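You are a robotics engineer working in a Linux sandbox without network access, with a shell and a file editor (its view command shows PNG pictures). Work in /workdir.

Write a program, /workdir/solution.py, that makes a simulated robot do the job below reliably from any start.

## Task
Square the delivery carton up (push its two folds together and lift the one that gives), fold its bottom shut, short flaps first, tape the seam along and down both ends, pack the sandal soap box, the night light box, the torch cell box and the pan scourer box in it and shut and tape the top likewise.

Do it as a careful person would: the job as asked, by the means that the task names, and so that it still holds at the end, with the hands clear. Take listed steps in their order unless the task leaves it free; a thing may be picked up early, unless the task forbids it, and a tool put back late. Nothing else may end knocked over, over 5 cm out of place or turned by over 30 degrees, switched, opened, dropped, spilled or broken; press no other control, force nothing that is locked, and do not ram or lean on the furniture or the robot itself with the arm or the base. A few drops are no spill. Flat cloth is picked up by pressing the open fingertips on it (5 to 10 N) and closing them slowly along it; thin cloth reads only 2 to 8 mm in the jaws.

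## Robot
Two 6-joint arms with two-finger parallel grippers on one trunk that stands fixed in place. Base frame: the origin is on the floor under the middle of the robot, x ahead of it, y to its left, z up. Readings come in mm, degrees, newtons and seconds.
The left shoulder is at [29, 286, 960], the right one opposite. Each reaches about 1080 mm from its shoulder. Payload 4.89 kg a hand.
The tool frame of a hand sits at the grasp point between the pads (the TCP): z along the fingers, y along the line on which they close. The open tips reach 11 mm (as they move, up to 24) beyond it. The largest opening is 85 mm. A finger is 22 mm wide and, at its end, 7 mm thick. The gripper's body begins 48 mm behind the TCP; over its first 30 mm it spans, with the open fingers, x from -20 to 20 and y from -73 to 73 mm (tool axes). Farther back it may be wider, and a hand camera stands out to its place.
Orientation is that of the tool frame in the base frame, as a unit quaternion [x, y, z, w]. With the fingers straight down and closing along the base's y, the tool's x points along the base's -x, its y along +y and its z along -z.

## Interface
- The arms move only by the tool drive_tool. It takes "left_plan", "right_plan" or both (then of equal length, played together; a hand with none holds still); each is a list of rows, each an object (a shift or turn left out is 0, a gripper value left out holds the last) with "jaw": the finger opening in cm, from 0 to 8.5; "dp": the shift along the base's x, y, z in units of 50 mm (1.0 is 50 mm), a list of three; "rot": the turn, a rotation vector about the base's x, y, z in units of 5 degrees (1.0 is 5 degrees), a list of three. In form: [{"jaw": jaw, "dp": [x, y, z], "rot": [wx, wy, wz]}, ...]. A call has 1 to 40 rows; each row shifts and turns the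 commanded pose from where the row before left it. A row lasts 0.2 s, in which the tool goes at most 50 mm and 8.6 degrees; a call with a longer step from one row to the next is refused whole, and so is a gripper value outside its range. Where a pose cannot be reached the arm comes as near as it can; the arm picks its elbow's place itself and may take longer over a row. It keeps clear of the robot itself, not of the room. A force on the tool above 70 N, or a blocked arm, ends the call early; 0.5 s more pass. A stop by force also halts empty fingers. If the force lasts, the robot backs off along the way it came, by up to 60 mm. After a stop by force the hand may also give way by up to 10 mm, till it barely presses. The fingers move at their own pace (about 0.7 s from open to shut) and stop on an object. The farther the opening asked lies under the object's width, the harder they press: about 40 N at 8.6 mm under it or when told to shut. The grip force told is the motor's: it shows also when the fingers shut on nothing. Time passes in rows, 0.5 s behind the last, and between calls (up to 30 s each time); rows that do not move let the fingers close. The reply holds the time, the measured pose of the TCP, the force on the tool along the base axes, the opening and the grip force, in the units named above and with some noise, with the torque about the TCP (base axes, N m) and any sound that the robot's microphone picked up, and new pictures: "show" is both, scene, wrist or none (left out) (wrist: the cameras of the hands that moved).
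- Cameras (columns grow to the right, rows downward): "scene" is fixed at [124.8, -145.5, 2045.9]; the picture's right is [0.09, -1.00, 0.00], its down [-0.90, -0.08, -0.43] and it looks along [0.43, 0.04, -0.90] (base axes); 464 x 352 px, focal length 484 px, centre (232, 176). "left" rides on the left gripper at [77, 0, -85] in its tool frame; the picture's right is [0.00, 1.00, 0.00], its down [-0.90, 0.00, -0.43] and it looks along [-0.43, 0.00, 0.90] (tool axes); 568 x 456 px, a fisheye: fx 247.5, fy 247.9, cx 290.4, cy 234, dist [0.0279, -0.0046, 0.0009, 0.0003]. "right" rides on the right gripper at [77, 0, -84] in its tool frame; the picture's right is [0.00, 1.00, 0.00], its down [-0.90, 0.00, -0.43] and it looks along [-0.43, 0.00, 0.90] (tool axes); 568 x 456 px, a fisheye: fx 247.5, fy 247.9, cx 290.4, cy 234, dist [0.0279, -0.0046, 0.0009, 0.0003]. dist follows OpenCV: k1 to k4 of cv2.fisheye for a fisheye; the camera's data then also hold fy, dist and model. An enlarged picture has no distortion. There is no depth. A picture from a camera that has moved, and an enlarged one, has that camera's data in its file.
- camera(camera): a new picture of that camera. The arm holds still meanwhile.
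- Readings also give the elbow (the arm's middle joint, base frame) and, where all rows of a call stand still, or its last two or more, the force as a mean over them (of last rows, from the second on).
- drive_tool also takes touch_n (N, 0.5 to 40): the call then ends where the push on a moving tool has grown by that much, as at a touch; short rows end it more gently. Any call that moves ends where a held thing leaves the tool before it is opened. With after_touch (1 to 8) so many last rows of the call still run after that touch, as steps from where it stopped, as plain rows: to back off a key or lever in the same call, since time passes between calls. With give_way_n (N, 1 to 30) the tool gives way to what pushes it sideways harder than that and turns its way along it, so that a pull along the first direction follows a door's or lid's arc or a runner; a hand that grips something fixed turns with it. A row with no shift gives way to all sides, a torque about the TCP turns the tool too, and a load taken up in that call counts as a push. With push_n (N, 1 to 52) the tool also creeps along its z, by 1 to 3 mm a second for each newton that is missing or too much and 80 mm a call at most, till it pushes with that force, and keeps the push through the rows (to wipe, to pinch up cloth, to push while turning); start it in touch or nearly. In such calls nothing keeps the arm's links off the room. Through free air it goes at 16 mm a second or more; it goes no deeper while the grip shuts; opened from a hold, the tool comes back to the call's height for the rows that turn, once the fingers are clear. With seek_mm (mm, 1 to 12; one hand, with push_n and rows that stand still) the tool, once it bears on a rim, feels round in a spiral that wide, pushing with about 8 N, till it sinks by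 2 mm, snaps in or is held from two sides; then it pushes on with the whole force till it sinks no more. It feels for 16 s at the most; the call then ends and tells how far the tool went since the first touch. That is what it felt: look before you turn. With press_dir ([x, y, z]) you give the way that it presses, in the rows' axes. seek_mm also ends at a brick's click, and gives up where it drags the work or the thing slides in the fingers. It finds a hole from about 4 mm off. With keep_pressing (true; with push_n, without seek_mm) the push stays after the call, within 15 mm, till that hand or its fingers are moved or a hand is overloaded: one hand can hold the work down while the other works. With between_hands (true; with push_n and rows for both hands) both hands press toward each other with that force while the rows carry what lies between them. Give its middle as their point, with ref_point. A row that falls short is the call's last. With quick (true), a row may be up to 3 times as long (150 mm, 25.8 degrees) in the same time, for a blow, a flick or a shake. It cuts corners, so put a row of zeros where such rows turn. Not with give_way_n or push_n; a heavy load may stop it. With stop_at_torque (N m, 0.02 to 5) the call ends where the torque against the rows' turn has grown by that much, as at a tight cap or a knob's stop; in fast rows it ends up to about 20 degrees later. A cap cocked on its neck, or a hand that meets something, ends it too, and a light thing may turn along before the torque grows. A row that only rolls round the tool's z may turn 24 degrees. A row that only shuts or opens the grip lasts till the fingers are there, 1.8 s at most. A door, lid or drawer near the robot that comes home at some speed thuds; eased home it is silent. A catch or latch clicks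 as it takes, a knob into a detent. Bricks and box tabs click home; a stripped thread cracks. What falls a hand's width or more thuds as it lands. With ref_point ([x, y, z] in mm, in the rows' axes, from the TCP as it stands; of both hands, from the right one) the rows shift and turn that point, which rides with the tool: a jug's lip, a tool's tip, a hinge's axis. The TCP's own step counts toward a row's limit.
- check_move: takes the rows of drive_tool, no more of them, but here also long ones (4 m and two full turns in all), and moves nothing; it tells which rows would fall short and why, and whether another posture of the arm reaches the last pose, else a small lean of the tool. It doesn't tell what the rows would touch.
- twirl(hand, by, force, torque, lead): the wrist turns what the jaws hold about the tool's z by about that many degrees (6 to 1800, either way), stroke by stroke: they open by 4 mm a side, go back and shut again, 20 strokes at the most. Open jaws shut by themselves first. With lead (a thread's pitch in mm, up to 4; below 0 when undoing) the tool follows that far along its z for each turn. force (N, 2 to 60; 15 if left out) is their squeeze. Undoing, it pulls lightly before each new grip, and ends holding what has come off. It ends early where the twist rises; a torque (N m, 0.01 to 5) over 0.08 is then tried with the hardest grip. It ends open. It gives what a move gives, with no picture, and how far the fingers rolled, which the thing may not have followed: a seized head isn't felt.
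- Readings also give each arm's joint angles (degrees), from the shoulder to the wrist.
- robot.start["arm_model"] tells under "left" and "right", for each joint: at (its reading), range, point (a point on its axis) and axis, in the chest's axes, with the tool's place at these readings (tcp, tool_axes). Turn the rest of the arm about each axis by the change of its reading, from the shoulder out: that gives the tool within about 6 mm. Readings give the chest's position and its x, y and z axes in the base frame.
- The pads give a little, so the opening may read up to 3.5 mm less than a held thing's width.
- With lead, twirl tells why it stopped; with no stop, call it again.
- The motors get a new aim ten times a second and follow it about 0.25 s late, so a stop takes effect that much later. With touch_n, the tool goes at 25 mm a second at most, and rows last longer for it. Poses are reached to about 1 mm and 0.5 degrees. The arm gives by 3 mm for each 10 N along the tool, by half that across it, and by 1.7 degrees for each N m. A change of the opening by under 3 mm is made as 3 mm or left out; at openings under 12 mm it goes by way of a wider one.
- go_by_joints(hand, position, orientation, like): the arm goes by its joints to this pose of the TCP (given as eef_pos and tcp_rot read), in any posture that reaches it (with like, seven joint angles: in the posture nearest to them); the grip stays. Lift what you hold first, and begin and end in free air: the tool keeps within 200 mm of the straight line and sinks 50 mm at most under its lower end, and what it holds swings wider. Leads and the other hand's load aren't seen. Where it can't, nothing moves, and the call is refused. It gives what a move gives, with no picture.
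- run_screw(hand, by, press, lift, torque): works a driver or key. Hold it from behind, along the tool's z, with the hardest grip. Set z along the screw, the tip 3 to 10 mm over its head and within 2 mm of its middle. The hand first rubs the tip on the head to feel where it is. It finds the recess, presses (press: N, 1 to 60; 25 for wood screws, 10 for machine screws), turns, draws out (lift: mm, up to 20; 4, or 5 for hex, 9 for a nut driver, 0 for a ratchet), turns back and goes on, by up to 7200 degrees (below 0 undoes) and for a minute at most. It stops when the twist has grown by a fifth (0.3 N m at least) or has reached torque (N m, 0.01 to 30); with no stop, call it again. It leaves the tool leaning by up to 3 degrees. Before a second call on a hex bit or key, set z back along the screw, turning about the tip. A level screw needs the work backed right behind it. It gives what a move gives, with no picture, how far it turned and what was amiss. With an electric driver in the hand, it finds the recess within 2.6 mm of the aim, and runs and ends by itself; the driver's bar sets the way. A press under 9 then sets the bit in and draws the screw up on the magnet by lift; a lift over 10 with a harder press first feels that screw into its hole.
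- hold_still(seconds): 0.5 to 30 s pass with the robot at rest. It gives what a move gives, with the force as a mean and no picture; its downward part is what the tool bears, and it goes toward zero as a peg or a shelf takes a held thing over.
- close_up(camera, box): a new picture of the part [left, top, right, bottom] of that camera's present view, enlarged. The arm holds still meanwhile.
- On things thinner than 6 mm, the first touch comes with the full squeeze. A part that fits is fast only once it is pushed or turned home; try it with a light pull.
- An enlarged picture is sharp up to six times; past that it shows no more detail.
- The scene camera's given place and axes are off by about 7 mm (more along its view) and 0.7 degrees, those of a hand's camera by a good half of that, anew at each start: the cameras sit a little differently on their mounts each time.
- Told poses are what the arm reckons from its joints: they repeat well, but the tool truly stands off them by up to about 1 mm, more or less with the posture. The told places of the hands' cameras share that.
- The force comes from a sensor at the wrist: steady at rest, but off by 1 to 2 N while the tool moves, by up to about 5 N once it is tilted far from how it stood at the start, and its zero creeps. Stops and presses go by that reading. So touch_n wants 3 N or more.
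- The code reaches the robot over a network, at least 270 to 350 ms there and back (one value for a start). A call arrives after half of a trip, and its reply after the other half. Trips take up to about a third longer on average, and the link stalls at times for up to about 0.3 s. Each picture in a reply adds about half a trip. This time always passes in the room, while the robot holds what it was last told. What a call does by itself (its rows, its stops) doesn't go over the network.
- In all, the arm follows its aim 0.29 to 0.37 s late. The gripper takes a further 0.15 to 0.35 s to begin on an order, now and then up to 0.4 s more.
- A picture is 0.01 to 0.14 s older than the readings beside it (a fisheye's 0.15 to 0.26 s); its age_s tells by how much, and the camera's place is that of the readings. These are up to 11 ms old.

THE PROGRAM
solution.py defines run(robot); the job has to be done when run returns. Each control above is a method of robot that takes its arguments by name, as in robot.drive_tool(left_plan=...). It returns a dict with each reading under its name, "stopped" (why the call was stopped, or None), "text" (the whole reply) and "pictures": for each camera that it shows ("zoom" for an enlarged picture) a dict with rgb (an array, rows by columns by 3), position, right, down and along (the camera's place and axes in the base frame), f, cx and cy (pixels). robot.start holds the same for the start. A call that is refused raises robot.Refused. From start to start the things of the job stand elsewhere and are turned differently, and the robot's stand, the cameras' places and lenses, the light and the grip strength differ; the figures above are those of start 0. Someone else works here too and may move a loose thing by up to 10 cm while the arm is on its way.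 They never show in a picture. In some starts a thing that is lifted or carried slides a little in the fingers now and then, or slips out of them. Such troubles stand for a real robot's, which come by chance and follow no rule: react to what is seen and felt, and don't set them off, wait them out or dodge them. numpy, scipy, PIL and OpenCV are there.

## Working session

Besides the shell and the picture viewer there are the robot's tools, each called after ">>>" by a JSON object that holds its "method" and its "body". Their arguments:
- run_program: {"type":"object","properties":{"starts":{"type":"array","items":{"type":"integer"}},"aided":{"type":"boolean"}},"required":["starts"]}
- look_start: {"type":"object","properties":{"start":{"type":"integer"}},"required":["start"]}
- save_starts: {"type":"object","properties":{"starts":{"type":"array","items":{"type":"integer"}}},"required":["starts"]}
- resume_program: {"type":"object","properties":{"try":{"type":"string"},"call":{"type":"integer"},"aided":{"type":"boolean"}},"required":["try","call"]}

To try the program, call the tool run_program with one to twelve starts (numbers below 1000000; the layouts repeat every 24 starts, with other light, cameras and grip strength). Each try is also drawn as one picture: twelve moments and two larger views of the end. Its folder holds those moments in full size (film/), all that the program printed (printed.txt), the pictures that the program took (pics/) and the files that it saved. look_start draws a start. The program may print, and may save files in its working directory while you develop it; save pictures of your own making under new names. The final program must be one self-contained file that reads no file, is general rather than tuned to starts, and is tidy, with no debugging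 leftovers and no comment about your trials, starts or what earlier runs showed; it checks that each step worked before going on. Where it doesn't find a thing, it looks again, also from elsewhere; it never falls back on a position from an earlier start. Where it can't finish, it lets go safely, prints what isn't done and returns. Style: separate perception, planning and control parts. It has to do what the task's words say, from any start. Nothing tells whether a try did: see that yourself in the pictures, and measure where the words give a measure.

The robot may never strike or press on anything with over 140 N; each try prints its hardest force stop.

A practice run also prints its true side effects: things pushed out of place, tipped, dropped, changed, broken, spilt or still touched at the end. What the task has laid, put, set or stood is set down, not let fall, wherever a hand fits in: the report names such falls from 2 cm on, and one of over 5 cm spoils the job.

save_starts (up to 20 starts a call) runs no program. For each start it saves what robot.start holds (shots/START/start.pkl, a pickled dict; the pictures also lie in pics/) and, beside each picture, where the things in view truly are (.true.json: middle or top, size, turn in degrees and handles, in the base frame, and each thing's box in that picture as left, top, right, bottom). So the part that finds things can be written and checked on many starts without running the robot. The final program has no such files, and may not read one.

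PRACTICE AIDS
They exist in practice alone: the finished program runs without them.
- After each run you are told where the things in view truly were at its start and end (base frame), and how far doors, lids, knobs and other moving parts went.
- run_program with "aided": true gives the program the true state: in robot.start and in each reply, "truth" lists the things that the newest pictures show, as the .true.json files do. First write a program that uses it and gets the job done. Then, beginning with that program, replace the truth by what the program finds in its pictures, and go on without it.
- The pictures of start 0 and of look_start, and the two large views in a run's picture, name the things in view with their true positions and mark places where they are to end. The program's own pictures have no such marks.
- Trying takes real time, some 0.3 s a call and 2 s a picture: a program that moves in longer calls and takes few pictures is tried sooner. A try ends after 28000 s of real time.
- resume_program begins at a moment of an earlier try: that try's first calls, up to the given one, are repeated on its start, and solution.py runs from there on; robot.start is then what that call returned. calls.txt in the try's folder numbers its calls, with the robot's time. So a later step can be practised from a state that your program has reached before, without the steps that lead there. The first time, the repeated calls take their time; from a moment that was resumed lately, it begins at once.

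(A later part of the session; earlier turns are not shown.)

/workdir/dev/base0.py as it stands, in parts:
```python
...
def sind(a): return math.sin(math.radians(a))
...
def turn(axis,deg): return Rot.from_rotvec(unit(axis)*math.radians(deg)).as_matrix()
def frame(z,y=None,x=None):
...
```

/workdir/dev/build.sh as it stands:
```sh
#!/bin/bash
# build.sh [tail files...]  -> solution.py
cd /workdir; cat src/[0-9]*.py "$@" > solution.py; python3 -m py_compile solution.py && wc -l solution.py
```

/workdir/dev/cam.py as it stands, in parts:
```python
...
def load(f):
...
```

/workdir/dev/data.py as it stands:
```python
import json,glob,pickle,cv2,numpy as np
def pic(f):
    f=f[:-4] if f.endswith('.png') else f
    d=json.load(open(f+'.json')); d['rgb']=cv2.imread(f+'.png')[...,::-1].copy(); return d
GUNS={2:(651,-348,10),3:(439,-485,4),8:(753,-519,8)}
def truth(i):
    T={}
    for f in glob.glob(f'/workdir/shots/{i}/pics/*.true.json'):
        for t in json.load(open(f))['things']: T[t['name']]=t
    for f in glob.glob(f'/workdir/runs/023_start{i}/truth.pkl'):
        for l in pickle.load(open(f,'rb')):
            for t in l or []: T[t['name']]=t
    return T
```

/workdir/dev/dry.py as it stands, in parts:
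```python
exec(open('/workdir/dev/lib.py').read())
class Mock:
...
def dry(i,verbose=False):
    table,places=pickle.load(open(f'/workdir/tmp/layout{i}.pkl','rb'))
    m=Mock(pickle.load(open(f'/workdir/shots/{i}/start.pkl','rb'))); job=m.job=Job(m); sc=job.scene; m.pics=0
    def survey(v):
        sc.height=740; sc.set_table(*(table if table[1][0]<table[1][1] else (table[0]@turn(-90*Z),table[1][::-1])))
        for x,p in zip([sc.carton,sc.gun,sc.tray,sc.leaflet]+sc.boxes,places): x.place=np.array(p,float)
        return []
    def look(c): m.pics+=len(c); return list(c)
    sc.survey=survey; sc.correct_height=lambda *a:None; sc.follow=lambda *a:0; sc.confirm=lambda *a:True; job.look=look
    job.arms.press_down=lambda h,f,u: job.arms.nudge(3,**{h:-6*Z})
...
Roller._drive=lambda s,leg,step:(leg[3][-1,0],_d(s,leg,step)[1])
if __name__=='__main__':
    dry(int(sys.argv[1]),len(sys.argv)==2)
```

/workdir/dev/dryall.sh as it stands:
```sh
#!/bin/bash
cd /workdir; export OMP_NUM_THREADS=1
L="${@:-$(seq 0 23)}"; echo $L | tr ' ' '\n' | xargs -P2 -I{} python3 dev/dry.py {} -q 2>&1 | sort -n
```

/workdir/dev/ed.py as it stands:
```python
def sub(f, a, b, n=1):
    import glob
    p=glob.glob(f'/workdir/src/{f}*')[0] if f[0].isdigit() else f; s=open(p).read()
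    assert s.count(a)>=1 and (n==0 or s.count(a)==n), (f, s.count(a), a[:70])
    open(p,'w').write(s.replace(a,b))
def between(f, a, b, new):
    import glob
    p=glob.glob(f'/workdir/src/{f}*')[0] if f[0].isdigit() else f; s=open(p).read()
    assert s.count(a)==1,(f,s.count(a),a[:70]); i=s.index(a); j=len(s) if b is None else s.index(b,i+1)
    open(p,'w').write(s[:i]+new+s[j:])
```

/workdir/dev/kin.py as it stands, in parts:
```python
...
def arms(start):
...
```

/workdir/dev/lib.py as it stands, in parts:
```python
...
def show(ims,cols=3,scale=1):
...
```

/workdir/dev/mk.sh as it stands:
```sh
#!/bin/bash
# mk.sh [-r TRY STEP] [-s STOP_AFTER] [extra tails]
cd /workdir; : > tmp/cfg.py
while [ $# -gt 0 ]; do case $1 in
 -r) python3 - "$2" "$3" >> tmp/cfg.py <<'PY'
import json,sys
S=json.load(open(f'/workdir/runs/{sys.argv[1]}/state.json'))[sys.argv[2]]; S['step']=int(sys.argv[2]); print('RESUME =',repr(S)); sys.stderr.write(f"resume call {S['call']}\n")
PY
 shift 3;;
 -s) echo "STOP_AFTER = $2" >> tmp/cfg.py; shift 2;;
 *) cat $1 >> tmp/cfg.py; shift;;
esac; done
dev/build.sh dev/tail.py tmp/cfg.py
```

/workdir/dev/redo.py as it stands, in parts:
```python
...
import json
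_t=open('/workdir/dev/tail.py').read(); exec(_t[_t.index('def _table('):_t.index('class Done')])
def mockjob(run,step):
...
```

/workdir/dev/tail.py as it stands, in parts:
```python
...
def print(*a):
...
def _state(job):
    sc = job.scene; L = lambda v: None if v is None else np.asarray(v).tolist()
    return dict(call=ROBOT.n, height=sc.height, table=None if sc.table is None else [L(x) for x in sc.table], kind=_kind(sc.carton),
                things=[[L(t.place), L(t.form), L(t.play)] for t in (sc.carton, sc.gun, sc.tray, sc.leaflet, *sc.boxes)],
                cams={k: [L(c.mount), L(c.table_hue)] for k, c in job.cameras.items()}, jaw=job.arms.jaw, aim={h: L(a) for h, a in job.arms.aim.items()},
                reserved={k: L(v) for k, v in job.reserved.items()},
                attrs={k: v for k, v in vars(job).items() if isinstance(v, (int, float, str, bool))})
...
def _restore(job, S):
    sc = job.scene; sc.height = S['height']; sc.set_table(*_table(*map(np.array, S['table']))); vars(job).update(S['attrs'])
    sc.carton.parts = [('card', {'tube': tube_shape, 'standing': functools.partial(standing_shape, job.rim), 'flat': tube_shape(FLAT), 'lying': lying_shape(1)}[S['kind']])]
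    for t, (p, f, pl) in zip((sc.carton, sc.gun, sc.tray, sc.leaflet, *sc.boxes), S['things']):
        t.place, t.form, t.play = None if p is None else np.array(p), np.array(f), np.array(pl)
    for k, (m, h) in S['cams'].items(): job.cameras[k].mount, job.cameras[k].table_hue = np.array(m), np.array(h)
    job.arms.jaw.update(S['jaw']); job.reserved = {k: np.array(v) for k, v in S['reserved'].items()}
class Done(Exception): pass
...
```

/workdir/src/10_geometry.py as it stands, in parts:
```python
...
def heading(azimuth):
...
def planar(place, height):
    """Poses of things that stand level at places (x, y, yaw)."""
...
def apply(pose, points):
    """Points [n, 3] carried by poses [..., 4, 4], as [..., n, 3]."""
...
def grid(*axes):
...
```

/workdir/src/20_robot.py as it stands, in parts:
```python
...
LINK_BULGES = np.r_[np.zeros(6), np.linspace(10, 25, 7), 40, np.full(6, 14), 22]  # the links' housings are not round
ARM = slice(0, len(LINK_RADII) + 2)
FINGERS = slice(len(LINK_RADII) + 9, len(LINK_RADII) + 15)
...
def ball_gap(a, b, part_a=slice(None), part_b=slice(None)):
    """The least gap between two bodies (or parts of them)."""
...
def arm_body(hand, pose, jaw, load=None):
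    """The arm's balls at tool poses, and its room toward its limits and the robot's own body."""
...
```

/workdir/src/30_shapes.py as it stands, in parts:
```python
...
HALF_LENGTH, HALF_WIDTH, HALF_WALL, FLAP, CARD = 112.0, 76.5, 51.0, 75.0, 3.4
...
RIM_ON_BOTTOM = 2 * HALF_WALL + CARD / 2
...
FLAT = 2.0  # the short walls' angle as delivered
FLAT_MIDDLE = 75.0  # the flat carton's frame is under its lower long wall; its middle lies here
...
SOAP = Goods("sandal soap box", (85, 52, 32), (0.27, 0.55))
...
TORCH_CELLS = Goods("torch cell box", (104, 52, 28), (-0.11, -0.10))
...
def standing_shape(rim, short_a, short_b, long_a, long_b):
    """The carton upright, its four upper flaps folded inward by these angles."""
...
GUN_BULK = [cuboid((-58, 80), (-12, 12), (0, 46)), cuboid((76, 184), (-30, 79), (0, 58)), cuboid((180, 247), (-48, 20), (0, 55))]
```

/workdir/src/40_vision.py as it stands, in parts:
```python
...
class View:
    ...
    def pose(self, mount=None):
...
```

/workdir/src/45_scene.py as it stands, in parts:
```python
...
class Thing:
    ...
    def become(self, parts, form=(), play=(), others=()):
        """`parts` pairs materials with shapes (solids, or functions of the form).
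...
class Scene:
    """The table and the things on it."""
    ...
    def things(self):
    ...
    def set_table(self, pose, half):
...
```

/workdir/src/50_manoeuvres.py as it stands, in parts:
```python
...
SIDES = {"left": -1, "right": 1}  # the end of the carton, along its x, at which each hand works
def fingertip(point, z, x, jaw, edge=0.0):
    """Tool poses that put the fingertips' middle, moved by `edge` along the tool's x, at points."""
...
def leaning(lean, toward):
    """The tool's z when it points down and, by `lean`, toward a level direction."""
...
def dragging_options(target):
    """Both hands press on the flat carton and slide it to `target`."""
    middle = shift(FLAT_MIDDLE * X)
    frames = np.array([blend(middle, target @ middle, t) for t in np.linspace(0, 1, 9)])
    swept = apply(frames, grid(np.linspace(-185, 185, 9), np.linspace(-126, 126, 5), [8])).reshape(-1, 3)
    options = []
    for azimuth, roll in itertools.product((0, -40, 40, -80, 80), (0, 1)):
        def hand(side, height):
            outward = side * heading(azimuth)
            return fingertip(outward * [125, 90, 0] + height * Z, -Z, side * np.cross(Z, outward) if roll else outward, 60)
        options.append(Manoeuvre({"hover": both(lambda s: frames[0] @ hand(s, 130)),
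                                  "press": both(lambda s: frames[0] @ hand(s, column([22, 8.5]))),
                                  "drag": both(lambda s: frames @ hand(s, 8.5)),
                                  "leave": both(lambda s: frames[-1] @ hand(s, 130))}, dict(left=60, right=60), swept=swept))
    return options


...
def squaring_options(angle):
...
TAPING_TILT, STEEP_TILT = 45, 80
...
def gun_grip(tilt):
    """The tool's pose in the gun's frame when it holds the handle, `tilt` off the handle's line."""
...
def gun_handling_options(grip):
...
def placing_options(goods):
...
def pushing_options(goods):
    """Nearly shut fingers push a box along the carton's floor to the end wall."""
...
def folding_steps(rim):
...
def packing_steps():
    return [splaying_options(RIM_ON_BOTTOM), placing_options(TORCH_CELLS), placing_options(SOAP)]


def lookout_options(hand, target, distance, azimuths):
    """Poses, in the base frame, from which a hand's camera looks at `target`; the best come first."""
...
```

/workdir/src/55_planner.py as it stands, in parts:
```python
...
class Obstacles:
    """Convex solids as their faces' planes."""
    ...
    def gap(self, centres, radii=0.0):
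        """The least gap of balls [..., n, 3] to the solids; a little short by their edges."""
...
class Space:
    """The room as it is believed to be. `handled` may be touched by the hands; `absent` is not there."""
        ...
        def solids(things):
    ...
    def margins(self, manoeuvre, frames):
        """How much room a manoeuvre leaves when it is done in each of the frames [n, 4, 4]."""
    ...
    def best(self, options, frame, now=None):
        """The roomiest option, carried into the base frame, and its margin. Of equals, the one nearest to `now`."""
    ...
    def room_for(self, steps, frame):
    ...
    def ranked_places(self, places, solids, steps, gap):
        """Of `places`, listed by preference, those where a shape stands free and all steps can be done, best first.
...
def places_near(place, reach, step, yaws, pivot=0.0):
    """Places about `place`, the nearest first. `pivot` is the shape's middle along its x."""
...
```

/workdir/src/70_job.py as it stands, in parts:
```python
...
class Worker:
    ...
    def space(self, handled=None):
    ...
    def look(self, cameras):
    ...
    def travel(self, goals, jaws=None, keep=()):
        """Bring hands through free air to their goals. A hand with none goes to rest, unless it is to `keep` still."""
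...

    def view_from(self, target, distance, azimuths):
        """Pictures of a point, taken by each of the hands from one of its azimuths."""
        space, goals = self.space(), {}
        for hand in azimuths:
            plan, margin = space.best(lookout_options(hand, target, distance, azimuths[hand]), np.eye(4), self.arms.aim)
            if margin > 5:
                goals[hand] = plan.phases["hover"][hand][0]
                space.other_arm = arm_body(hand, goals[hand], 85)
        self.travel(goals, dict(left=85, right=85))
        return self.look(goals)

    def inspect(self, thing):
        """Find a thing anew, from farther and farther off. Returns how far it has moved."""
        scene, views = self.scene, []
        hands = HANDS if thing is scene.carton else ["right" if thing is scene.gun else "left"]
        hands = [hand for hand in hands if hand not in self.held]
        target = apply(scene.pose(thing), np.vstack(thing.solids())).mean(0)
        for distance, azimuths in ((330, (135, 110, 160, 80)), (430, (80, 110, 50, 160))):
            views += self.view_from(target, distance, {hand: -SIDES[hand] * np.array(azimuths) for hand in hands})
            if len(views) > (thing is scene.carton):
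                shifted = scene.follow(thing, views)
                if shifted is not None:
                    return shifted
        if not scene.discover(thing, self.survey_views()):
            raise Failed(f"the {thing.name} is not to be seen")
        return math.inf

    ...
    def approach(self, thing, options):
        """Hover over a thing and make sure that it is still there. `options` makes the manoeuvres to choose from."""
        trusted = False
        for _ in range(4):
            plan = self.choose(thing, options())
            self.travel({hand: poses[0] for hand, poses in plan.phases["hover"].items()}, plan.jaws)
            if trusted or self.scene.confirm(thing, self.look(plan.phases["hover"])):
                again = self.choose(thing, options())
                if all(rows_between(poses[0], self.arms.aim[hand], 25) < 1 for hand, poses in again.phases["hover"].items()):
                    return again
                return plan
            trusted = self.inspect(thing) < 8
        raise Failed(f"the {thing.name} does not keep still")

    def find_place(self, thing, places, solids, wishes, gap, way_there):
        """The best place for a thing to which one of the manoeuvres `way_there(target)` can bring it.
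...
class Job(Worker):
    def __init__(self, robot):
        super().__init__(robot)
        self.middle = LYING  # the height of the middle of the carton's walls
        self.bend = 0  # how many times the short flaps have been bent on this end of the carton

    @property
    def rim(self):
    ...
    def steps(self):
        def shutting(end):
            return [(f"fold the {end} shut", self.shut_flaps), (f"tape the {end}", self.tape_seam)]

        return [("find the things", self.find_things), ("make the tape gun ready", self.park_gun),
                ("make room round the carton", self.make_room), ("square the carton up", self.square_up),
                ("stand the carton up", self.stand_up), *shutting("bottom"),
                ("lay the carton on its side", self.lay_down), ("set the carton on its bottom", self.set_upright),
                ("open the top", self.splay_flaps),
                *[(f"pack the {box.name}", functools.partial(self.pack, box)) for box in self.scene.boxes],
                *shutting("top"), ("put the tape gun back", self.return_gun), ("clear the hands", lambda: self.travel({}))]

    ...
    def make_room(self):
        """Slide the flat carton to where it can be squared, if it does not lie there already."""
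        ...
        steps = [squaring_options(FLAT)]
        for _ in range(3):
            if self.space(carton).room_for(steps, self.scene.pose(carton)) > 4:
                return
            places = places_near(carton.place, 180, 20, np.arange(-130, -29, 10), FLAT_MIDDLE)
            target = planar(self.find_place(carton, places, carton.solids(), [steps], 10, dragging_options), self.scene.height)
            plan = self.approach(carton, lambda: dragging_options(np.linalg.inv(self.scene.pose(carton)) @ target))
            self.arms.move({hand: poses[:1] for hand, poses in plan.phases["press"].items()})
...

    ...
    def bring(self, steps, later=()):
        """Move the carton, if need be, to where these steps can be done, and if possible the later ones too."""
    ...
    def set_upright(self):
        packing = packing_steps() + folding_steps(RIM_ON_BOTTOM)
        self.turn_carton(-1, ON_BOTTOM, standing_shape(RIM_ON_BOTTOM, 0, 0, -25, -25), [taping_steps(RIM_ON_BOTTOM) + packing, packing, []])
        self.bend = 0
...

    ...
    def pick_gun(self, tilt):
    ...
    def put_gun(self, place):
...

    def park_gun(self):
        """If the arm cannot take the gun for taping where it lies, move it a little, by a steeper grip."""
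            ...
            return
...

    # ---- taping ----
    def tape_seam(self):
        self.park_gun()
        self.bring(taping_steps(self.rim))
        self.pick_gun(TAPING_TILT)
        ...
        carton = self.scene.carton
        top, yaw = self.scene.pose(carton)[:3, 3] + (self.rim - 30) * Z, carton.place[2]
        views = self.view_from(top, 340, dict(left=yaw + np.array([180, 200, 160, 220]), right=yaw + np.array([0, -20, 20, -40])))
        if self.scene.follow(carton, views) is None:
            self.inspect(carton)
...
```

```bash
cd /workdir && cat tmp/dry.txt | cut -c1-330
```

```text
0 ok t855 calls223 pics88 cpu63 stan[688,-223,-70] tape~[663,-198,-50] lay ~[638,-198,-60] lay [638,-198,-70] set [613,-173,-50] {'room': (4, 'stand the')} stand the:squeeze=4
1 ok t816 calls207 pics80 cpu14 stan[514,-189,-40] lay [539,-214,-70] set [539,-214,-50] {}
2 ok t866 calls215 pics84 cpu26 stan[485,38,-80] tape~[485,38,-30] lay [510,-12,-50] set [510,-12,-30] {} pack the :lift=4
3 ok t964 calls259 pics102 cpu104 GUN[40,-80,30] make[432,-93,-100] stan~[407,-122,-80] stan[407,-122,-80] tape~[432,-122,-30] lay ~[382,-122,-70] lay [432,-122,-80] set [407,-147,-30] {'leaflet': (4, 'set the c')}
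4 ok t802 calls205 pics80 cpu35 stan[643,-236,-60] lay [643,-236,-70] set [668,-136,-50] {}
5 ok t870 calls225 pics88 cpu57 stan[698,-138,-80] tape~[698,-138,-50] lay ~[698,-138,-80] lay [623,-138,-100] set [648,-138,-50] {'tray': (2, 'square th')}
6 ok t814 calls205 pics80 cpu16 stan[559,-249,-50] lay [559,-199,-70] set [559,-199,-50] {}
7 ok t817 calls208 pics80 cpu16 stan[471,-195,-40] lay [446,-170,-70] set [471,-195,-40] {}
8 ok t835 calls206 pics80 cpu14 stan[614,-123,-50] lay [614,-173,-70] set [614,-173,-50] {}
9 ok t822 calls208 pics80 cpu44 stan[617,-158,-50] lay [642,-183,-70] set [667,-133,-50] {} pack the :lift=4
10 ok t933 calls248 pics98 cpu88 GUN[20,-80,30] make[353,-191,-80] stan[354,-194,-80] tape~[429,-169,-30] lay ~[429,-169,-50] lay [404,-219,-70] set [454,-194,-40] {} pack the :lift=5
11 ok t942 calls242 pics96 cpu79 make[828,-105,-70] stan[730,-183,-90] tape~[730,-183,-50] lay ~[680,-183,-70] lay [680,-183,-80] set [705,-158,-90] tape~[730,-183,-40] {} pack the :lift=3 pack the :push=-1
12 FAILED pack the torch cell box there is no room to work on the carton ['stan[744,-153,-90]', 'tape~[719,-103,-40]', 'lay ~[694,-103,-80]', 'lay [694,-128,-80]', 'set [719,-128,-90]'] ['pack the :lower=2', 'pack the :push=-7']
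13 FAILED find the things there is no room to work on the carton [] ['find the :ready=-51']
14 ok t805 calls207 pics80 cpu13 stan[625,-211,-50] lay [625,-211,-70] set [600,-186,-50] {}
15 ok t922 calls242 pics94 cpu65 GUN[20,-100,15] make[387,-126,-90] stan~[412,-129,-80] stan[387,-129,-20] lay [337,-154,-70] set [412,-79,-20] {'links': (4, 'fold the ')}
16 FAILED make room round the carton there is no place to work on the carton [] []
17 ok t907 calls235 pics90 cpu53 GUN[20,-20,30] stan[410,-221,-100] tape~[460,-246,-40] lay [510,-221,-90] set [510,-221,-40] {}
18 ok t818 calls207 pics80 cpu37 stan[645,-242,-60] lay [645,-242,-70] set [670,-117,-50] {}
19 ok t988 calls256 pics100 cpu108 stan[736,-221,-80] tape~[711,-221,-40] lay ~[736,-221,-80] lay [736,-221,-80] set [761,-196,-70] open~[786,-71,-100] pack~[761,129,-70] tape~[811,29,-40] {} set the c:squeeze=3
20 ok t864 calls224 pics86 cpu39 GUN[0,-20,15] stan[478,-406,-60] lay [403,-356,-90] set [478,-181,-40] {'room': (1, 'tape the ')}
21 ok t881 calls231 pics90 cpu33 GUN[20,-20,15] make[629,-201,-120] stan[577,-254,-50] lay [552,-204,-100] set [602,-179,-30] {}
22 FAILED make room round the carton there is no place to work on the carton [] []
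23 ok t828 calls214 pics84 cpu30 stan[580,-166,-100] tape~[580,-166,-50] lay [580,-166,-70] set [605,-166,-50] {}
```

```bash
cd /workdir && cat > dev/plan.py <<'EOF'
# plan.py N.. : top views of layouts
exec(open('/workdir/dev/lib.py').read())
def scene_of(i):
    table,places=pickle.load(open(f'/workdir/tmp/layout{i}.pkl','rb')); sc=Scene(); sc.height=740
    sc.set_table(*(table if table[1][0]<table[1][1] else (table[0]@turn(-90*Z),table[1][::-1])))
    for x,p in zip([sc.carton,sc.gun,sc.tray,sc.leaflet]+sc.boxes,places): x.place=np.array(p,float)
    return sc
def top(sc,label='',k=.25):
    im=np.full((int(1350*k),int(1800*k),3),255,np.uint8); P=lambda p:np.c_[(800-p[:,1])*k,(1350-p[:,0])*k].astype(np.int32)
    T,h=sc.table; cv2.polylines(im,[cv2.convexHull(P(apply(T,grid((-h[0],h[0]),(-h[1],h[1]),[0]))))],1,(150,150,150))
    for t in sc.things():
        for s in t.solids(): cv2.polylines(im,[cv2.convexHull(P(apply(sc.pose(t),s)))],1,(0,0,200) if t is sc.carton else (200,0,0))
    for y in(420,-420): cv2.circle(im,tuple(P(np.array([[60,y]]))[0].tolist()),8,(0,0,0))
    cv2.putText(im,str(label),(5,20),0,.6,(0,0,0)); return im
if __name__=='__main__' and sys.argv[0].endswith('plan.py'): show([top(scene_of(int(i)),i) for i in sys.argv[1:]],3)
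EOF
python3 dev/plan.py 16 22 12 11 19 13
```

```text
(no output)
```

View /workdir/tmp/m.png

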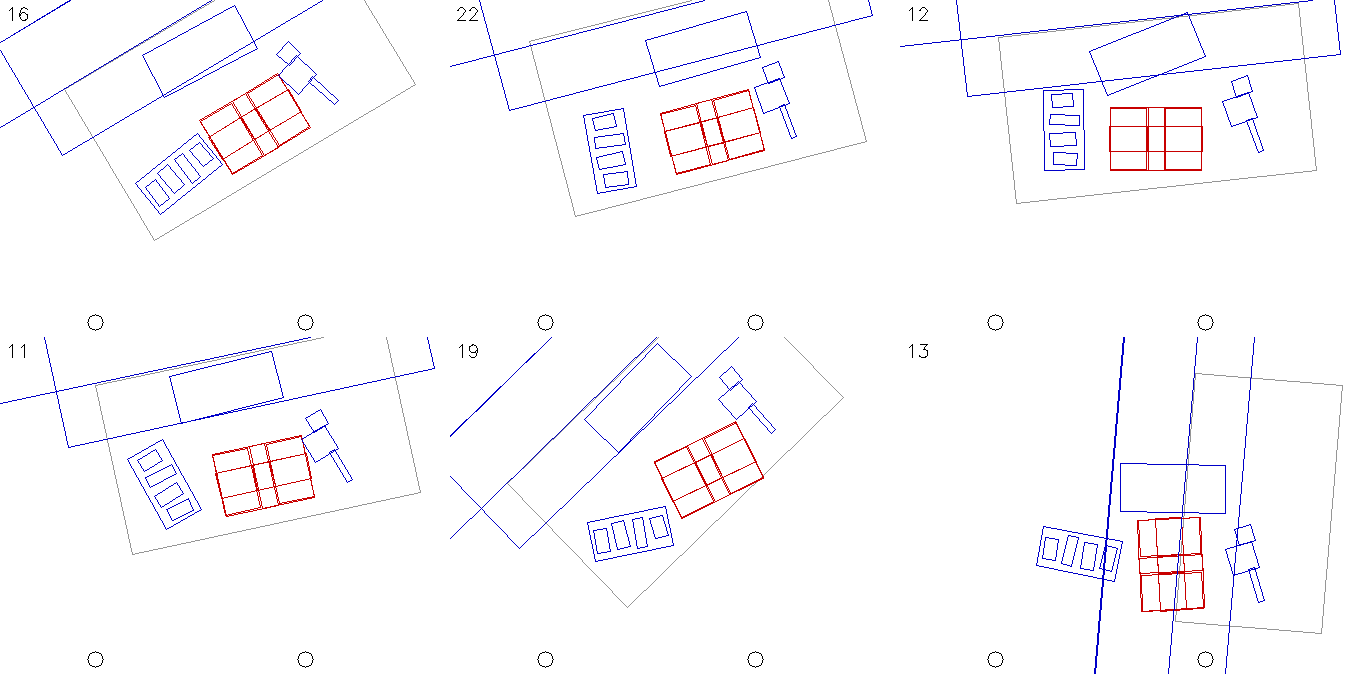

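```bash
cd /workdir && cat >> dev/plan.py <<'EOF'
def why(space,man,frame):
    out={}
    def note(k,v):
        if v<out.get(k,(99,))[0]: out[k]=(round(float(v)),name)
    last={}
    for name,ph in man.phases.items():
        n=max(map(len,ph.values())); B={}
        for h in man.jaws:
            P=ph[h] if h in ph else last[h][None]; last[h]=P[-1]; P=P[np.minimum(np.arange(n),len(P)-1)]
            b=B[h]=arm_body(h,frame@P,man.jaws[h],man.loads.get(h)); r=b.radii+np.pad(LINK_BULGES,(0,len(b.radii)-len(LINK_BULGES)))
            note(h[0]+'room',b.room.min()); note(h[0]+'low',(b.centres[...,2]-r-740)[...,:FINGERS.start].min()); note(h[0]+'own',space.handled.gap(b.centres[...,ARM,:],r[ARM]).min())
            for t in space.scene.things():
                if t is not space.scene.carton: note(h[0]+':'+t.name[:7],Obstacles([apply(space.scene.pose(t),s) for s in t.solids()]).gap(b.centres,r).min()+5)
        if len(B)==2: note('arms',ball_gap(*B.values()).min()+man.slack)
    if man.swept is not None: note('swept',space.others.gap(apply(frame,man.swept))+10)
    return {k:v for k,v in out.items() if v[0]<15}
EOF
cat > tmp/a.py <<'EOF'
exec(open('/workdir/dev/plan.py').read())
for i in (16,22,11,21,3,10,15):
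    sc=scene_of(i); sp=Space(sc,sc.carton); print(i,sc.carton.place)
    for o in squaring_options(FLAT): print('  ',why(sp,o,sc.pose(sc.carton)))
sc=scene_of(12); sc.carton.place=np.array([719,-128,-90.]); sc.carton.become([('card',standing_shape(RIM_ON_BOTTOM,0,0,-24,-24))]); sp=Space(sc,sc.carton)
for o in pushing_options(TORCH_CELLS): print(why(sp,o,sc.pose(sc.carton)))
EOF
OMP_NUM_THREADS=1 python3 tmp/a.py
```

```text
16 [ 813.9 -156.1  -58.8]
   {'rroom': (3, 'hover'), 'r:tape gu': (-9, 'ready'), 'l:tray': (-8, 'ready'), 'l:sandal ': (-4, 'let go')}
   {'rroom': (3, 'hover'), 'r:tape gu': (-9, 'ready'), 'l:tray': (-8, 'ready'), 'l:sandal ': (0, 'ready'), 'swept': (11, 'leave')}
   {'rroom': (-21, 'leave'), 'r:tape gu': (-9, 'ready'), 'l:tray': (-8, 'ready'), 'l:sandal ': (0, 'ready'), 'swept': (6, 'leave')}
22 [ 802. -177.  -75.]
   {'r:tape gu': (1, 'ready')}
   {'r:tape gu': (1, 'ready'), 'swept': (10, 'leave')}
   {'r:tape gu': (1, 'ready'), 'swept': (7, 'leave')}
11 [ 778.  -181.8  -77.6]
   {'r:tape gu': (-9, 'ready'), 'l:pan sco': (14, 'lift')}
   {'r:tape gu': (-9, 'ready')}
   {'r:tape gu': (-9, 'ready'), 'swept': (9, 'leave')}
21 [ 677.2 -186.3 -127.3]
   {'lroom': (13, 'leave'), 'l:tray': (-3, 'ready'), 'l:sandal ': (-4, 'let go')}
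   {'l:tray': (-3, 'ready'), 'l:sandal ': (5, 'lift')}
   {'l:tray': (-3, 'ready'), 'l:sandal ': (5, 'lift')}
3 [ 401.   -95.5 -107. ]
   {'rroom': (-12, 'ready')}
   {'rroom': (-12, 'ready')}
   {'rroom': (-12, 'ready'), 'swept': (12, 'leave')}
10 [ 384.8 -191.8 -104.3]
   {'l:pan sco': (14, 'lift'), 'rroom': (-17, 'ready')}
   {'l:pan sco': (14, 'lift'), 'rroom': (-17, 'ready')}
   {'rroom': (-17, 'ready'), 'swept': (2, 'leave')}
15 [ 431. -146.  -93.]
   {'r:tape gu': (-1, 'ready')}
   {'r:tape gu': (-1, 'ready')}
   {'r:tape gu': (-1, 'ready'), 'swept': (7, 'leave')}
{'lown': (-7, 'enter')}
{'lroom': (-48, 'hover')}
```

```bash
cd /workdir && cat > tmp/a.py <<'EOF'
exec(open('/workdir/dev/plan.py').read())
for i in (22,16):
    sc=scene_of(i); c=sc.carton; sp=Space(sc,c); print(i,c.place)
    places = places_near(c.place, 180, 20, np.arange(-130, -29, 10), FLAT_MIDDLE)
    L=list(itertools.islice(sp.ranked_places(places,c.solids(),[squaring_options(FLAT)],10),600)); print(len(L))
    for p,m in L[:3]+L[60:62]:
        T=np.linalg.inv(sc.pose(c))@planar(p,740); O=dragging_options(T); ms=[sp.margins(o,sc.pose(c)[None])[0] for o in O]
        print(p,round(m),round(max(ms)),why(sp,O[np.argmax(ms)],sc.pose(c)))
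EOF
OMP_NUM_THREADS=1 python3 tmp/a.py
```

```text
22 [ 802. -177.  -75.]
319
[ 775.8 -159.   -70. ] 25 2 {'lroom': (2, 'hover')}
[ 795.8 -139.   -70. ] 25 2 {'lroom': (2, 'hover')}
[ 768.4 -155.6  -80. ] 25 2 {'lroom': (2, 'hover')}
[728.4 -95.6 -80. ] 20 2 {'lroom': (2, 'hover')}
[ 808.4 -135.6  -80. ] 20 2 {'lroom': (2, 'hover')}
16 [ 813.9 -156.1  -58.8]
20
[ 819.7 -186.5  -80. ] 10 -48 {'lroom': (-48, 'drag'), 'swept': (2, 'leave')}
[ 819.7 -206.5  -80. ] 7 -48 {'lroom': (-48, 'drag'), 'swept': (2, 'leave')}
[ 787.1 -229.8  -70. ] 6 -48 {'lroom': (-48, 'drag'), 'swept': (2, 'leave')}
```

```bash
cd /workdir && cat > tmp/e.py <<'EOF'
exec(open('/workdir/dev/ed.py').read())
sub('50','''    for azimuth, roll in itertools.product((0, -40, 40, -80, 80), (0, 1)):
        def hand(side, height):
            outward = side * heading(azimuth)
            return fingertip(outward * [125, 90, 0] + height * Z, -Z, side * np.cross(Z, outward) if roll else outward, 60)
''','''    for azimuth, (roll, lean) in itertools.product((0, -40, 40, -80, 80), ((0, 0), (1, 0), (0, 20))):
        def hand(side, height):
            outward = side * heading(azimuth)
            point = outward * [125, 90, 0] + Z * (height + 11 * sind(lean))
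            return fingertip(point, leaning(lean, -outward), side * np.cross(Z, outward) if roll else outward, 60)
''')
sub('50','placing_options(TORCH_CELLS), placing_options(SOAP)]','placing_options(TORCH_CELLS), placing_options(SOAP), pushing_options(TORCH_CELLS)]')
between('70','    def view_from(','    def inspect(','''    def view_from(self, distance, **lookouts):
        """Pictures taken by hands, each of its own point and from one of its azimuths."""
        space, goals = self.space(), {}
        for hand, (target, azimuths) in lookouts.items():
            plan, margin = space.best(lookout_options(hand, target, distance, azimuths), np.eye(4), self.arms.aim)
            if margin > 5:
                goals[hand] = plan.phases["hover"][hand][0]
                space.other_arm = arm_body(hand, goals[hand], 85)
        self.travel(goals, dict(left=85, right=85))
        return self.look(goals)

''')
sub('70','''self.view_from(target, distance, {hand: -SIDES[hand] * np.array(azimuths) for hand in hands})''','''self.view_from(distance, **{hand: (target, -SIDES[hand] * np.array(azimuths)) for hand in hands})''')
sub('70','''        top, yaw = self.scene.pose(carton)[:3, 3] + (self.rim - 30) * Z, carton.place[2]
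        views = self.view_from(top, 340, dict(left=yaw + np.array([180, 200, 160, 220]), right=yaw + np.array([0, -20, 20, -40])))
''','''        ends = apply(self.scene.pose(carton), grid((-HALF_LENGTH, HALF_LENGTH), [0], [self.rim]))
        azimuths = carton.place[2] + np.array([0, -20, 20, -40, 40])
        views = self.view_from(290, left=(ends[0], azimuths + 180), right=(ends[1], azimuths))
''')
between('70','    def park_gun(self):','    # ---- taping','''    def gun_tilt_at(self, place):
        """The tilt of the taping grip where the arm has room for it, else a steeper one."""
        options = gun_handling_options(gun_grip(TAPING_TILT))
        margin = self.space(self.scene.gun).best(options, planar(place, self.scene.height))[1]
        return TAPING_TILT if margin > 8 else STEEP_TILT

    def park_gun(self, gap):
        """Move the gun to where the arm can take it for taping and it lies `gap` clear of everything."""
        gun = self.scene.gun
        tilt = self.gun_tilt_at(gun.place)
        steps = [gun_handling_options(gun_grip(each)) for each in (tilt, TAPING_TILT)]
        places = places_near(gun.place, 240, 20, gun.place[2] + np.arange(-45, 46, 15))
        place = self.find_place(gun, places, GUN_BULK, [steps], gap, lambda _: steps[0])
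        self.pick_gun(tilt)
        if self.gun_home is None:
            self.gun_home = self.reserved["rest"]
        self.put_gun(place)

    def ready_gun(self):
        if self.gun_tilt_at(self.scene.gun.place) != TAPING_TILT:
            self.park_gun(35)

    def return_gun(self):
        if self.gun_home is not None:
            self.pick_gun(self.gun_tilt_at(self.gun_home))
            self.put_gun(self.gun_home)
            self.gun_home = None

''')
sub('70','''        self.park_gun()
        self.bring(taping''','''        self.ready_gun()
        self.bring(taping''')
sub('70','''("make the tape gun ready", self.park_gun)''','''("make the tape gun ready", self.ready_gun)''')
sub('70','''        self.bend = 0  # how many times the short flaps have been bent on this end of the carton
''','''        self.bend = 0  # how many times the short flaps have been bent on this end of the carton
        self.gun_home = None  # where the gun belongs while it is parked elsewhere
''')
sub('70','''        packing = packing_steps() + folding_steps(RIM_ON_BOTTOM)
''','''        if self.gun_home is not None:
            self.reserved["home"] = self.gun_home
        packing = packing_steps() + folding_steps(RIM_ON_BOTTOM)
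''')
sub('70','''        for _ in range(3):
            if self.space(carton).room_for(steps, self.scene.pose(carton)) > 4:
                return
            places = places_near(carton.place, 180, 20, np.arange(-130, -29, 10), FLAT_MIDDLE)
            target = planar(self.find_place(carton, places, carton.solids(), [steps], 10, dragging_options), self.scene.height)
''','''        for _ in range(4):
            if self.space(carton).room_for(steps, self.scene.pose(carton)) > 4:
                return
            places = places_near(carton.place, 180, 20, np.arange(-130, -29, 10), FLAT_MIDDLE)
            try:
                target = planar(self.find_place(carton, places, carton.solids(), [steps], 10, dragging_options), self.scene.height)
            except NoPlace:
                self.park_gun(100)
                continue
''')
sub('/workdir/dev/tail.py','''reserved={k: L(v) for k, v in job.reserved.items()},''','''reserved={k: L(v) for k, v in job.reserved.items()}, home=L(job.gun_home),''')
sub('/workdir/dev/tail.py','''    job.arms.jaw.update(S['jaw']);''','''    job.gun_home = None if S.get('home') is None else np.array(S['home'])
    job.arms.jaw.update(S['jaw']);''')
EOF
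python3 tmp/e.py && dev/dryall.sh 16 22 12 11 | cut -c1-330; dev/mk.sh
```

```text
11 ok t961 calls251 pics100 cpu77 make[828,-105,-70] stan[730,-183,-90] tape~[730,-183,-50] lay ~[680,-183,-70] lay [680,-183,-80] set [705,-158,-90] pack~[730,-133,-80] tape~[730,-183,-40] {} pack the :lift=3
12 ok t948 calls247 pics96 cpu74 stan[744,-153,-90] tape~[719,-103,-40] lay ~[694,-103,-80] lay [694,-128,-80] set [719,-128,-90] pack~[669,-103,-80] tape~[744,-128,-40] {}
16 FAILED make room round the carton the flat carton does not slide [] []
22 ok t879 calls231 pics92 cpu65 make[776,-159,-70] stan[716,-200,-80] tape~[716,-100,-40] lay ~[691,-100,-80] lay [691,-150,-80] set [716,-100,-50] {}
2113 solution.py
```

>>> {"method": "run_program", "body": {"starts": [24,27,37,44,36,45], "aided": true}}

```text
start 24: the program ran to its end; ended at 1082 s after 347 calls; force stops 0; side effects: none; picture: runs/038_start24/film.png
truly, at the start (base frame, mm): delivery carton middle [710.0, -222.0, 742.0], turned -40.0 degrees; sandal soap box middle [697.0, 136.0, 760.0], turned 84.0 degrees; delivery carton inside top [681.0, -256.0, 818.0], turned -40.0 degrees; night light box middle [619.0, 140.0, 762.0], turned 79.0 degrees; torch cell box middle [543.0, 160.0, 758.0], turned 83.0 degrees; pan scourer box middle [465.0, 165.0, 763.0], turned 78.0 degrees; delivery carton front bottom flap middle [653.0, -289.0, 742.0], turned to 0.0 degrees (shut 90.0, open 0.0); delivery carton left bottom flap middle [628.0, -264.0, 748.0], turned to 0.0 degrees (shut 90.0, open 0.0); picking tray middle [581.0, 150.0, 747.0], turned 81.0 degrees; delivery carton back bottom flap middle [767.0, -386.0, 751.0], turned to 0.0 degrees (shut 90.0, open 0.0); delivery carton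 left wall middle [683.0, -199.0, 748.0], turned to 2.0 degrees (shut 90.0, open 0.0); delivery carton back wall middle [824.0, -319.0, 751.0], turned to 178.0 degrees (shut 90.0, open 0.0); delivery carton left top flap middle [738.0, -134.0, 748.0], turned to 0.0 degrees (shut 90.0, open 0.0); delivery carton front top flap middle [768.0, -154.0, 742.0], turned to 0.0 degrees (shut 90.0, open 0.0); delivery carton back top flap middle [882.0, -251.0, 751.0], turned to 0.0 degrees (shut 90.0, open 0.0); red tape gun middle [963.0, -531.0, 769.0], turned 54.0 degrees
truly, at the end (base frame, mm): delivery carton middle [686.0, -102.0, 792.0], turned -50.0 degrees
truly, parts that move: delivery carton front bottom flap turns from 90 (shut) to 0 (open) degrees: 0 at the start, 0 to 90.5 on the way, 90 at the end; delivery carton left bottom flap turns from 90 (shut) to 0 (open) degrees: 0 at the start, 0 to 155.3 on the way, 89.7 at the end; delivery carton back bottom flap turns from 90 (shut) to 0 (open) degrees: 0 at the start, 0 to 90.6 on the way, 90 at the end; delivery carton left wall turns from 90 (shut) to 0 (open) degrees: 2 at the start, 2 to 135 on the way, 89.8 at the end; delivery carton back wall turns from 90 (shut) to 0 (open) degrees: 178 at the start, 45 to 178 on the way, 90.2 at the end; delivery carton left top flap turns from 90 (shut) to 0 (open) degrees: 0 at the start, 0 to 150.7 on the way, 91.3 at the end; delivery carton front top flap turns from 90 (shut) to 0 (open) degrees: 0 at the start, -37.4 to 90.4 on the way, 90.4 at the end; delivery carton back top flap turns from 90 (shut) to 0 (open) degrees: 0 at the start, -43.6 to 90.3 on the way, 90.3 at the end
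The carton is packed and taped.

start 27: the program ran to its end; ended at 1271 s after 424 calls; force stops 0; side effects: none; picture: runs/038_start27/film.png
truly, at the start (base frame, mm): delivery carton middle [401.0, -95.0, 742.0], turned -107.0 degrees; sandal soap box middle [380.0, 127.0, 760.0], turned -5.0 degrees; delivery carton inside top [358.0, -82.0, 818.0], turned -107.0 degrees; night light box middle [383.0, 205.0, 762.0], turned -10.0 degrees; torch cell box middle [403.0, 281.0, 758.0], turned -6.0 degrees; pan scourer box middle [406.0, 360.0, 763.0], turned -11.0 degrees; delivery carton front top flap middle [486.0, -121.0, 742.0], turned to 0.0 degrees (shut 90.0, open 0.0); delivery carton back top flap middle [442.0, -264.0, 751.0], turned to 0.0 degrees (shut 90.0, open 0.0); delivery carton left top flap middle [492.0, -86.0, 748.0], turned to 0.0 degrees (shut 90.0, open 0.0); carton leaflet middle [737.0, -134.0, 873.0], turned -105.0 degrees; delivery carton back wall middle [357.0, -238.0, 751.0], turned to 178.0 degrees (shut 90.0, open 0.0); delivery carton left wall middle [411.0, -61.0, 748.0], turned to 2.0 degrees (shut 90.0, open 0.0); delivery carton left bottom flap middle [330.0, -36.0, 748.0], turned to 0.0 degrees (shut 90.0, open 0.0); delivery carton front bottom flap middle [316.0, -69.0, 742.0], turned to 0.0 degrees (shut 90.0, open 0.0); delivery carton back bottom flap middle [272.0, -212.0, 751.0], turned to 0.0 degrees (shut 90.0, open 0.0); picking tray middle [393.0, 243.0, 747.0], turned -8.0 degrees
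truly, at the end (base frame, mm): delivery carton middle [420.0, 3.0, 792.0], turned -20.0 degrees; red tape gun middle [440.0, -485.0, 769.0], turned 4.0 degrees; picking tray middle [393.0, 244.0, 747.0], turned -8.0 degrees
truly, parts that move: delivery carton front top flap turns from 90 (shut) to 0 (open) degrees: 0 at the start, -37.5 to 90.5 on the way, 90.5 at the end; delivery carton back top flap turns from 90 (shut) to 0 (open) degrees: 0 at the start, -44.5 to 90.4 on the way, 90.4 at the end; delivery carton left top flap turns from 90 (shut) to 0 (open) degrees: 0 at the start, 0 to 153.4 on the way, 93.7 at the end; delivery carton back wall turns from 90 (shut) to 0 (open) degrees: 178 at the start, 45 to 178 on the way, 90.5 at the end; delivery carton left wall turns from 90 (shut) to 0 (open) degrees: 2 at the start, 2 to 135 on the way, 89.5 at the end; delivery carton left bottom flap turns from 90 (shut) to 0 (open) degrees: 0 at the start, 0 to 151.6 on the way, 89.7 at the end; delivery carton front bottom flap turns from 90 (shut) to 0 (open) degrees: 0 at the start, 0 to 90.4 on the way, 90 at the end; delivery carton back bottom flap turns from 90 (shut) to 0 (open) degrees: 0 at the start, 0 to 90.6 on the way, 90 at the end
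Could not pack the sandal soap box: what the left hand held has slipped out
The carton is packed and taped.

start 37: the program ran to its end; ended at 329 s after 141 calls; force stops 0; side effects: none; picture: runs/038_start37/film.png
truly, at the start (base frame, mm): sandal soap box middle [502.0, 198.0, 760.0], turned 172.0 degrees; delivery carton inside top [368.0, -333.0, 818.0], turned 3.0 degrees; night light box middle [495.0, 120.0, 762.0], turned 167.0 degrees; torch cell box middle [472.0, 45.0, 758.0], turned 171.0 degrees; pan scourer box middle [465.0, -33.0, 763.0], turned 166.0 degrees; picking tray middle [483.0, 83.0, 747.0], turned 169.0 degrees; red tape gun middle [432.0, -586.0, 769.0], turned 17.0 degrees; delivery carton back bottom flap middle [520.0, -370.0, 751.0], turned to 0.0 degrees (shut 90.0, open 0.0); carton leaflet middle [745.0, -292.0, 873.0], turned -91.0 degrees; delivery carton back top flap middle [512.0, -192.0, 751.0], turned to 0.0 degrees (shut 90.0, open 0.0); delivery carton back wall middle [516.0, -281.0, 751.0], turned to 178.0 degrees (shut 90.0, open 0.0); delivery carton front bottom flap middle [371.0, -377.0, 742.0], turned to 0.0 degrees (shut 90.0, open 0.0); delivery carton left bottom flap middle [335.0, -375.0, 748.0], turned to 0.0 degrees (shut 90.0, open 0.0)
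truly, at the end (base frame, mm): sandal soap box middle [502.0, 198.0, 760.0], turned 172.0 degrees; delivery carton inside top [369.0, -333.0, 819.0], turned 3.0 degrees; night light box middle [495.0, 120.0, 762.0], turned 167.0 degrees; torch cell box middle [472.0, 45.0, 758.0], turned 171.0 degrees; pan scourer box middle [465.0, -33.0, 763.0], turned 166.0 degrees; red tape gun middle [432.0, -586.0, 769.0], turned 17.0 degrees
truly, parts that move: delivery carton back bottom flap turns from 90 (shut) to 0 (open) degrees: 0 at the start, 0 to 0 on the way, 0 at the end; delivery carton back top flap turns from 90 (shut) to 0 (open) degrees: 0 at the start, 0 to 0 on the way, 0 at the end; delivery carton back wall turns from 90 (shut) to 0 (open) degrees: 178 at the start, 178 to 178 on the way, 178 at the end; delivery carton front bottom flap turns from 90 (shut) to 0 (open) degrees: 0 at the start, 0 to 0 on the way, 0 at the end; delivery carton left bottom flap turns from 90 (shut) to 0 (open) degrees: 0 at the start, 0 to 0 on the way, 0 at the end; delivery carton left wall turns from 90 (shut) to 0 (open) degrees: 2 at the start, 2 to 2 on the way, 2 at the end; delivery carton front top flap turns from 90 (shut) to 0 (open) degrees: 0 at the start, 0 to 0 on the way, -0 at the end; delivery carton left top flap turns from 90 (shut) to 0 (open) degrees: 0 at the start, 0 to 0.4 on the way, 0.4 at the end
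Could not make room round the carton: the flat carton does not slide
Could not make room round the carton: the left hand did not get where it was sent
Could not make room round the carton: the flat carton does not slide
Not done: make room round the carton; square the carton up; stand the carton up; fold the bottom shut; tape the bottom; lay the carton on its side; set the carton on its

start 44: the program ran to its end; ended at 1165 s after 373 calls; force stops 0; side effects: none; picture: runs/038_start44/film.png
truly, at the start (base frame, mm): delivery carton middle [462.0, -214.0, 742.0], turned -102.0 degrees; sandal soap box middle [607.0, 41.0, 760.0], turned 43.0 degrees; delivery carton inside top [418.0, -205.0, 818.0], turned -102.0 degrees; night light box middle [551.0, 96.0, 762.0], turned 38.0 degrees; torch cell box middle [507.0, 161.0, 758.0], turned 42.0 degrees; pan scourer box middle [451.0, 216.0, 763.0], turned 37.0 degrees; carton leaflet middle [767.0, -309.0, 873.0], turned -98.0 degrees; picking tray middle [529.0, 128.0, 747.0], turned 40.0 degrees; delivery carton back top flap middle [519.0, -378.0, 751.0], turned to 0.0 degrees (shut 90.0, open 0.0); delivery carton front top flap middle [549.0, -232.0, 742.0], turned to 0.0 degrees (shut 90.0, open 0.0); delivery carton left top flap middle [552.0, -196.0, 748.0], turned to 0.0 degrees (shut 90.0, open 0.0); delivery carton back wall middle [432.0, -361.0, 751.0], turned to 178.0 degrees (shut 90.0, open 0.0); delivery carton left wall middle [469.0, -179.0, 748.0], turned to 2.0 degrees (shut 90.0, open 0.0); red tape gun middle [468.0, -656.0, 769.0], turned -4.0 degrees
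truly, at the end (base frame, mm): delivery carton middle [515.0, -130.0, 792.0], turned -41.0 degrees; red tape gun middle [457.0, -655.0, 769.0], turned -4.0 degrees
truly, parts that move: delivery carton back top flap turns from 90 (shut) to 0 (open) degrees: 0 at the start, -45.2 to 90.4 on the way, 90.3 at the end; delivery carton front top flap turns from 90 (shut) to 0 (open) degrees: 0 at the start, -37.6 to 90.4 on the way, 90.4 at the end; delivery carton left top flap turns from 90 (shut) to 0 (open) degrees: 0 at the start, 0 to 150.9 on the way, 91.6 at the end; delivery carton back wall turns from 90 (shut) to 0 (open) degrees: 178 at the start, 45 to 178 on the way, 90.2 at the end; delivery carton left wall turns from 90 (shut) to 0 (open) degrees: 2 at the start, 2 to 135 on the way, 89.8 at the end; delivery carton back bottom flap turns from 90 (shut) to 0 (open) degrees: 0 at the start, 0 to 90.7 on the way, 90 at the end; delivery carton left bottom flap turns from 90 (shut) to 0 (open) degrees: 0 at the start, 0 to 159 on the way, 89.7 at the end; delivery carton front bottom flap turns from 90 (shut) to 0 (open) degrees: 0 at the start, 0 to 90.5 on the way, 90 at the end
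The carton is packed and taped.

start 36: the program ran to its end; ended at 1174 s after 362 calls; force stops 0; side effects: none; picture: runs/038_start36/film.png
truly, at the start (base frame, mm): delivery carton middle [794.0, -150.0, 742.0], turned -90.0 degrees; sandal soap box middle [948.0, 150.0, 760.0], turned 94.0 degrees; delivery carton inside top [749.0, -150.0, 818.0], turned -90.0 degrees; night light box middle [870.0, 141.0, 762.0], turned 89.0 degrees; torch cell box middle [792.0, 148.0, 758.0], turned 93.0 degrees; pan scourer box middle [714.0, 139.0, 763.0], turned 88.0 degrees; delivery carton back bottom flap middle [705.0, -300.0, 751.0], turned to 0.0 degrees (shut 90.0, open 0.0); delivery carton front bottom flap middle [705.0, -150.0, 742.0], turned to 0.0 degrees (shut 90.0, open 0.0); delivery carton left bottom flap middle [709.0, -115.0, 748.0], turned to 0.0 degrees (shut 90.0, open 0.0); picking tray middle [831.0, 145.0, 747.0], turned 91.0 degrees; delivery carton back wall middle [794.0, -300.0, 751.0], turned to 178.0 degrees (shut 90.0, open 0.0); delivery carton left wall middle [794.0, -115.0, 748.0], turned to 2.0 degrees (shut 90.0, open 0.0)
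truly, at the end (base frame, mm): delivery carton middle [756.0, -37.0, 792.0], turned -39.0 degrees
truly, parts that move: delivery carton back bottom flap turns from 90 (shut) to 0 (open) degrees: 0 at the start, 0 to 90.6 on the way, 90 at the end; delivery carton front bottom flap turns from 90 (shut) to 0 (open) degrees: 0 at the start, 0 to 90.5 on the way, 90 at the end; delivery carton left bottom flap turns from 90 (shut) to 0 (open) degrees: 0 at the start, 0 to 161.3 on the way, 89.7 at the end; delivery carton back wall turns from 90 (shut) to 0 (open) degrees: 178 at the start, 45 to 178 on the way, 89.9 at the end; delivery carton left wall turns from 90 (shut) to 0 (open) degrees: 2 at the start, 2 to 135 on the way, 90.1 at the end; delivery carton left top flap turns from 90 (shut) to 0 (open) degrees: 0 at the start, 0 to 151.5 on the way, 91.9 at the end; delivery carton front top flap turns from 90 (shut) to 0 (open) degrees: 0 at the start, -40.1 to 90.4 on the way, 90.4 at the end; delivery carton back top flap turns from 90 (shut) to 0 (open) degrees: 0 at the start, -42.5 to 90.4 on the way, 90.3 at the end
The carton is packed and taped.

start 45: the program ran to its end; ended at 1101 s after 356 calls; force stops 0; side effects: none; picture: runs/038_start45/film.png
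truly, at the start (base frame, mm): delivery carton middle [679.0, -191.0, 742.0], turned -128.0 degrees; sandal soap box middle [731.0, -13.0, 760.0], turned -26.0 degrees; delivery carton inside top [644.0, -164.0, 818.0], turned -128.0 degrees; night light box middle [762.0, 59.0, 762.0], turned -31.0 degrees; torch cell box middle [807.0, 123.0, 758.0], turned -27.0 degrees; pan scourer box middle [839.0, 195.0, 763.0], turned -32.0 degrees; delivery carton back wall middle [588.0, -309.0, 751.0], turned to 178.0 degrees (shut 90.0, open 0.0); delivery carton back bottom flap middle [517.0, -255.0, 751.0], turned to 0.0 degrees (shut 90.0, open 0.0); delivery carton right bottom flap middle [499.0, -285.0, 744.0], turned to -0.0 degrees (shut 90.0, open 0.0); delivery carton back top flap middle [658.0, -364.0, 751.0], turned to 0.0 degrees (shut 90.0, open 0.0); delivery carton front bottom flap middle [609.0, -136.0, 742.0], turned to 0.0 degrees (shut 90.0, open 0.0); picking tray middle [785.0, 91.0, 747.0], turned -29.0 degrees; delivery carton left bottom flap middle [634.0, -111.0, 748.0], turned to 0.0 degrees (shut 90.0, open 0.0); delivery carton left wall middle [701.0, -163.0, 748.0], turned to 2.0 degrees (shut 90.0, open 0.0); delivery carton front top flap middle [750.0, -245.0, 742.0], turned to 0.0 degrees (shut 90.0, open 0.0); delivery carton left top flap middle [768.0, -215.0, 748.0], turned to 0.0 degrees (shut 90.0, open 0.0)
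truly, at the end (base frame, mm): delivery carton middle [626.0, -181.0, 792.0], turned -39.0 degrees; torch cell box middle [619.0, -297.0, 761.0], turned 32.0 degrees; pan scourer box middle [578.0, -245.0, 806.0], turned -128.0 degrees; delivery carton back top flap middle [526.0, -301.0, 881.0], turned to -2.3 degrees (shut 90.0, open 0.0); red tape gun middle [497.0, -582.0, 769.0], turned 4.0 degrees
truly, parts that move: delivery carton back wall turns from 90 (shut) to 0 (open) degrees: 178 at the start, 45 to 178 on the way, 89.4 at the end; delivery carton back bottom flap turns from 90 (shut) to 0 (open) degrees: 0 at the start, 0 to 90.4 on the way, 90 at the end; delivery carton right bottom flap turns from 90 (shut) to 0 (open) degrees: -0 at the start, -0 to 151.3 on the way, 89.7 at the end; delivery carton back top flap turns from 90 (shut) to 0 (open) degrees: 0 at the start, -44.2 to 6.5 on the way, -2.3 at the end; delivery carton front bottom flap turns from 90 (shut) to 0 (open) degrees: 0 at the start, 0 to 90.4 on the way, 90 at the end; delivery carton left bottom flap turns from 90 (shut) to 0 (open) degrees: 0 at the start, 0 to 151.5 on the way, 89.7 at the end; delivery carton left wall turns from 90 (shut) to 0 (open) degrees: 2 at the start, 2 to 135 on the way, 90.6 at the end; delivery carton front top flap turns from 90 (shut) to 0 (open) degrees: 0 at the start, -38.2 to 11 on the way, 2.4 at the end
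Could not make the tape gun ready: the tape gun sits askew in the fingers
Could not fold the top shut: the short flaps are in the long ones' way
Could not fold the top shut: the short flaps are in the long ones' way
Could not fold the top shut: 36 is not a number from 0.5 to 30
Not done: fold the top shut; tape the top; put the tape gun back; clear the hands
```

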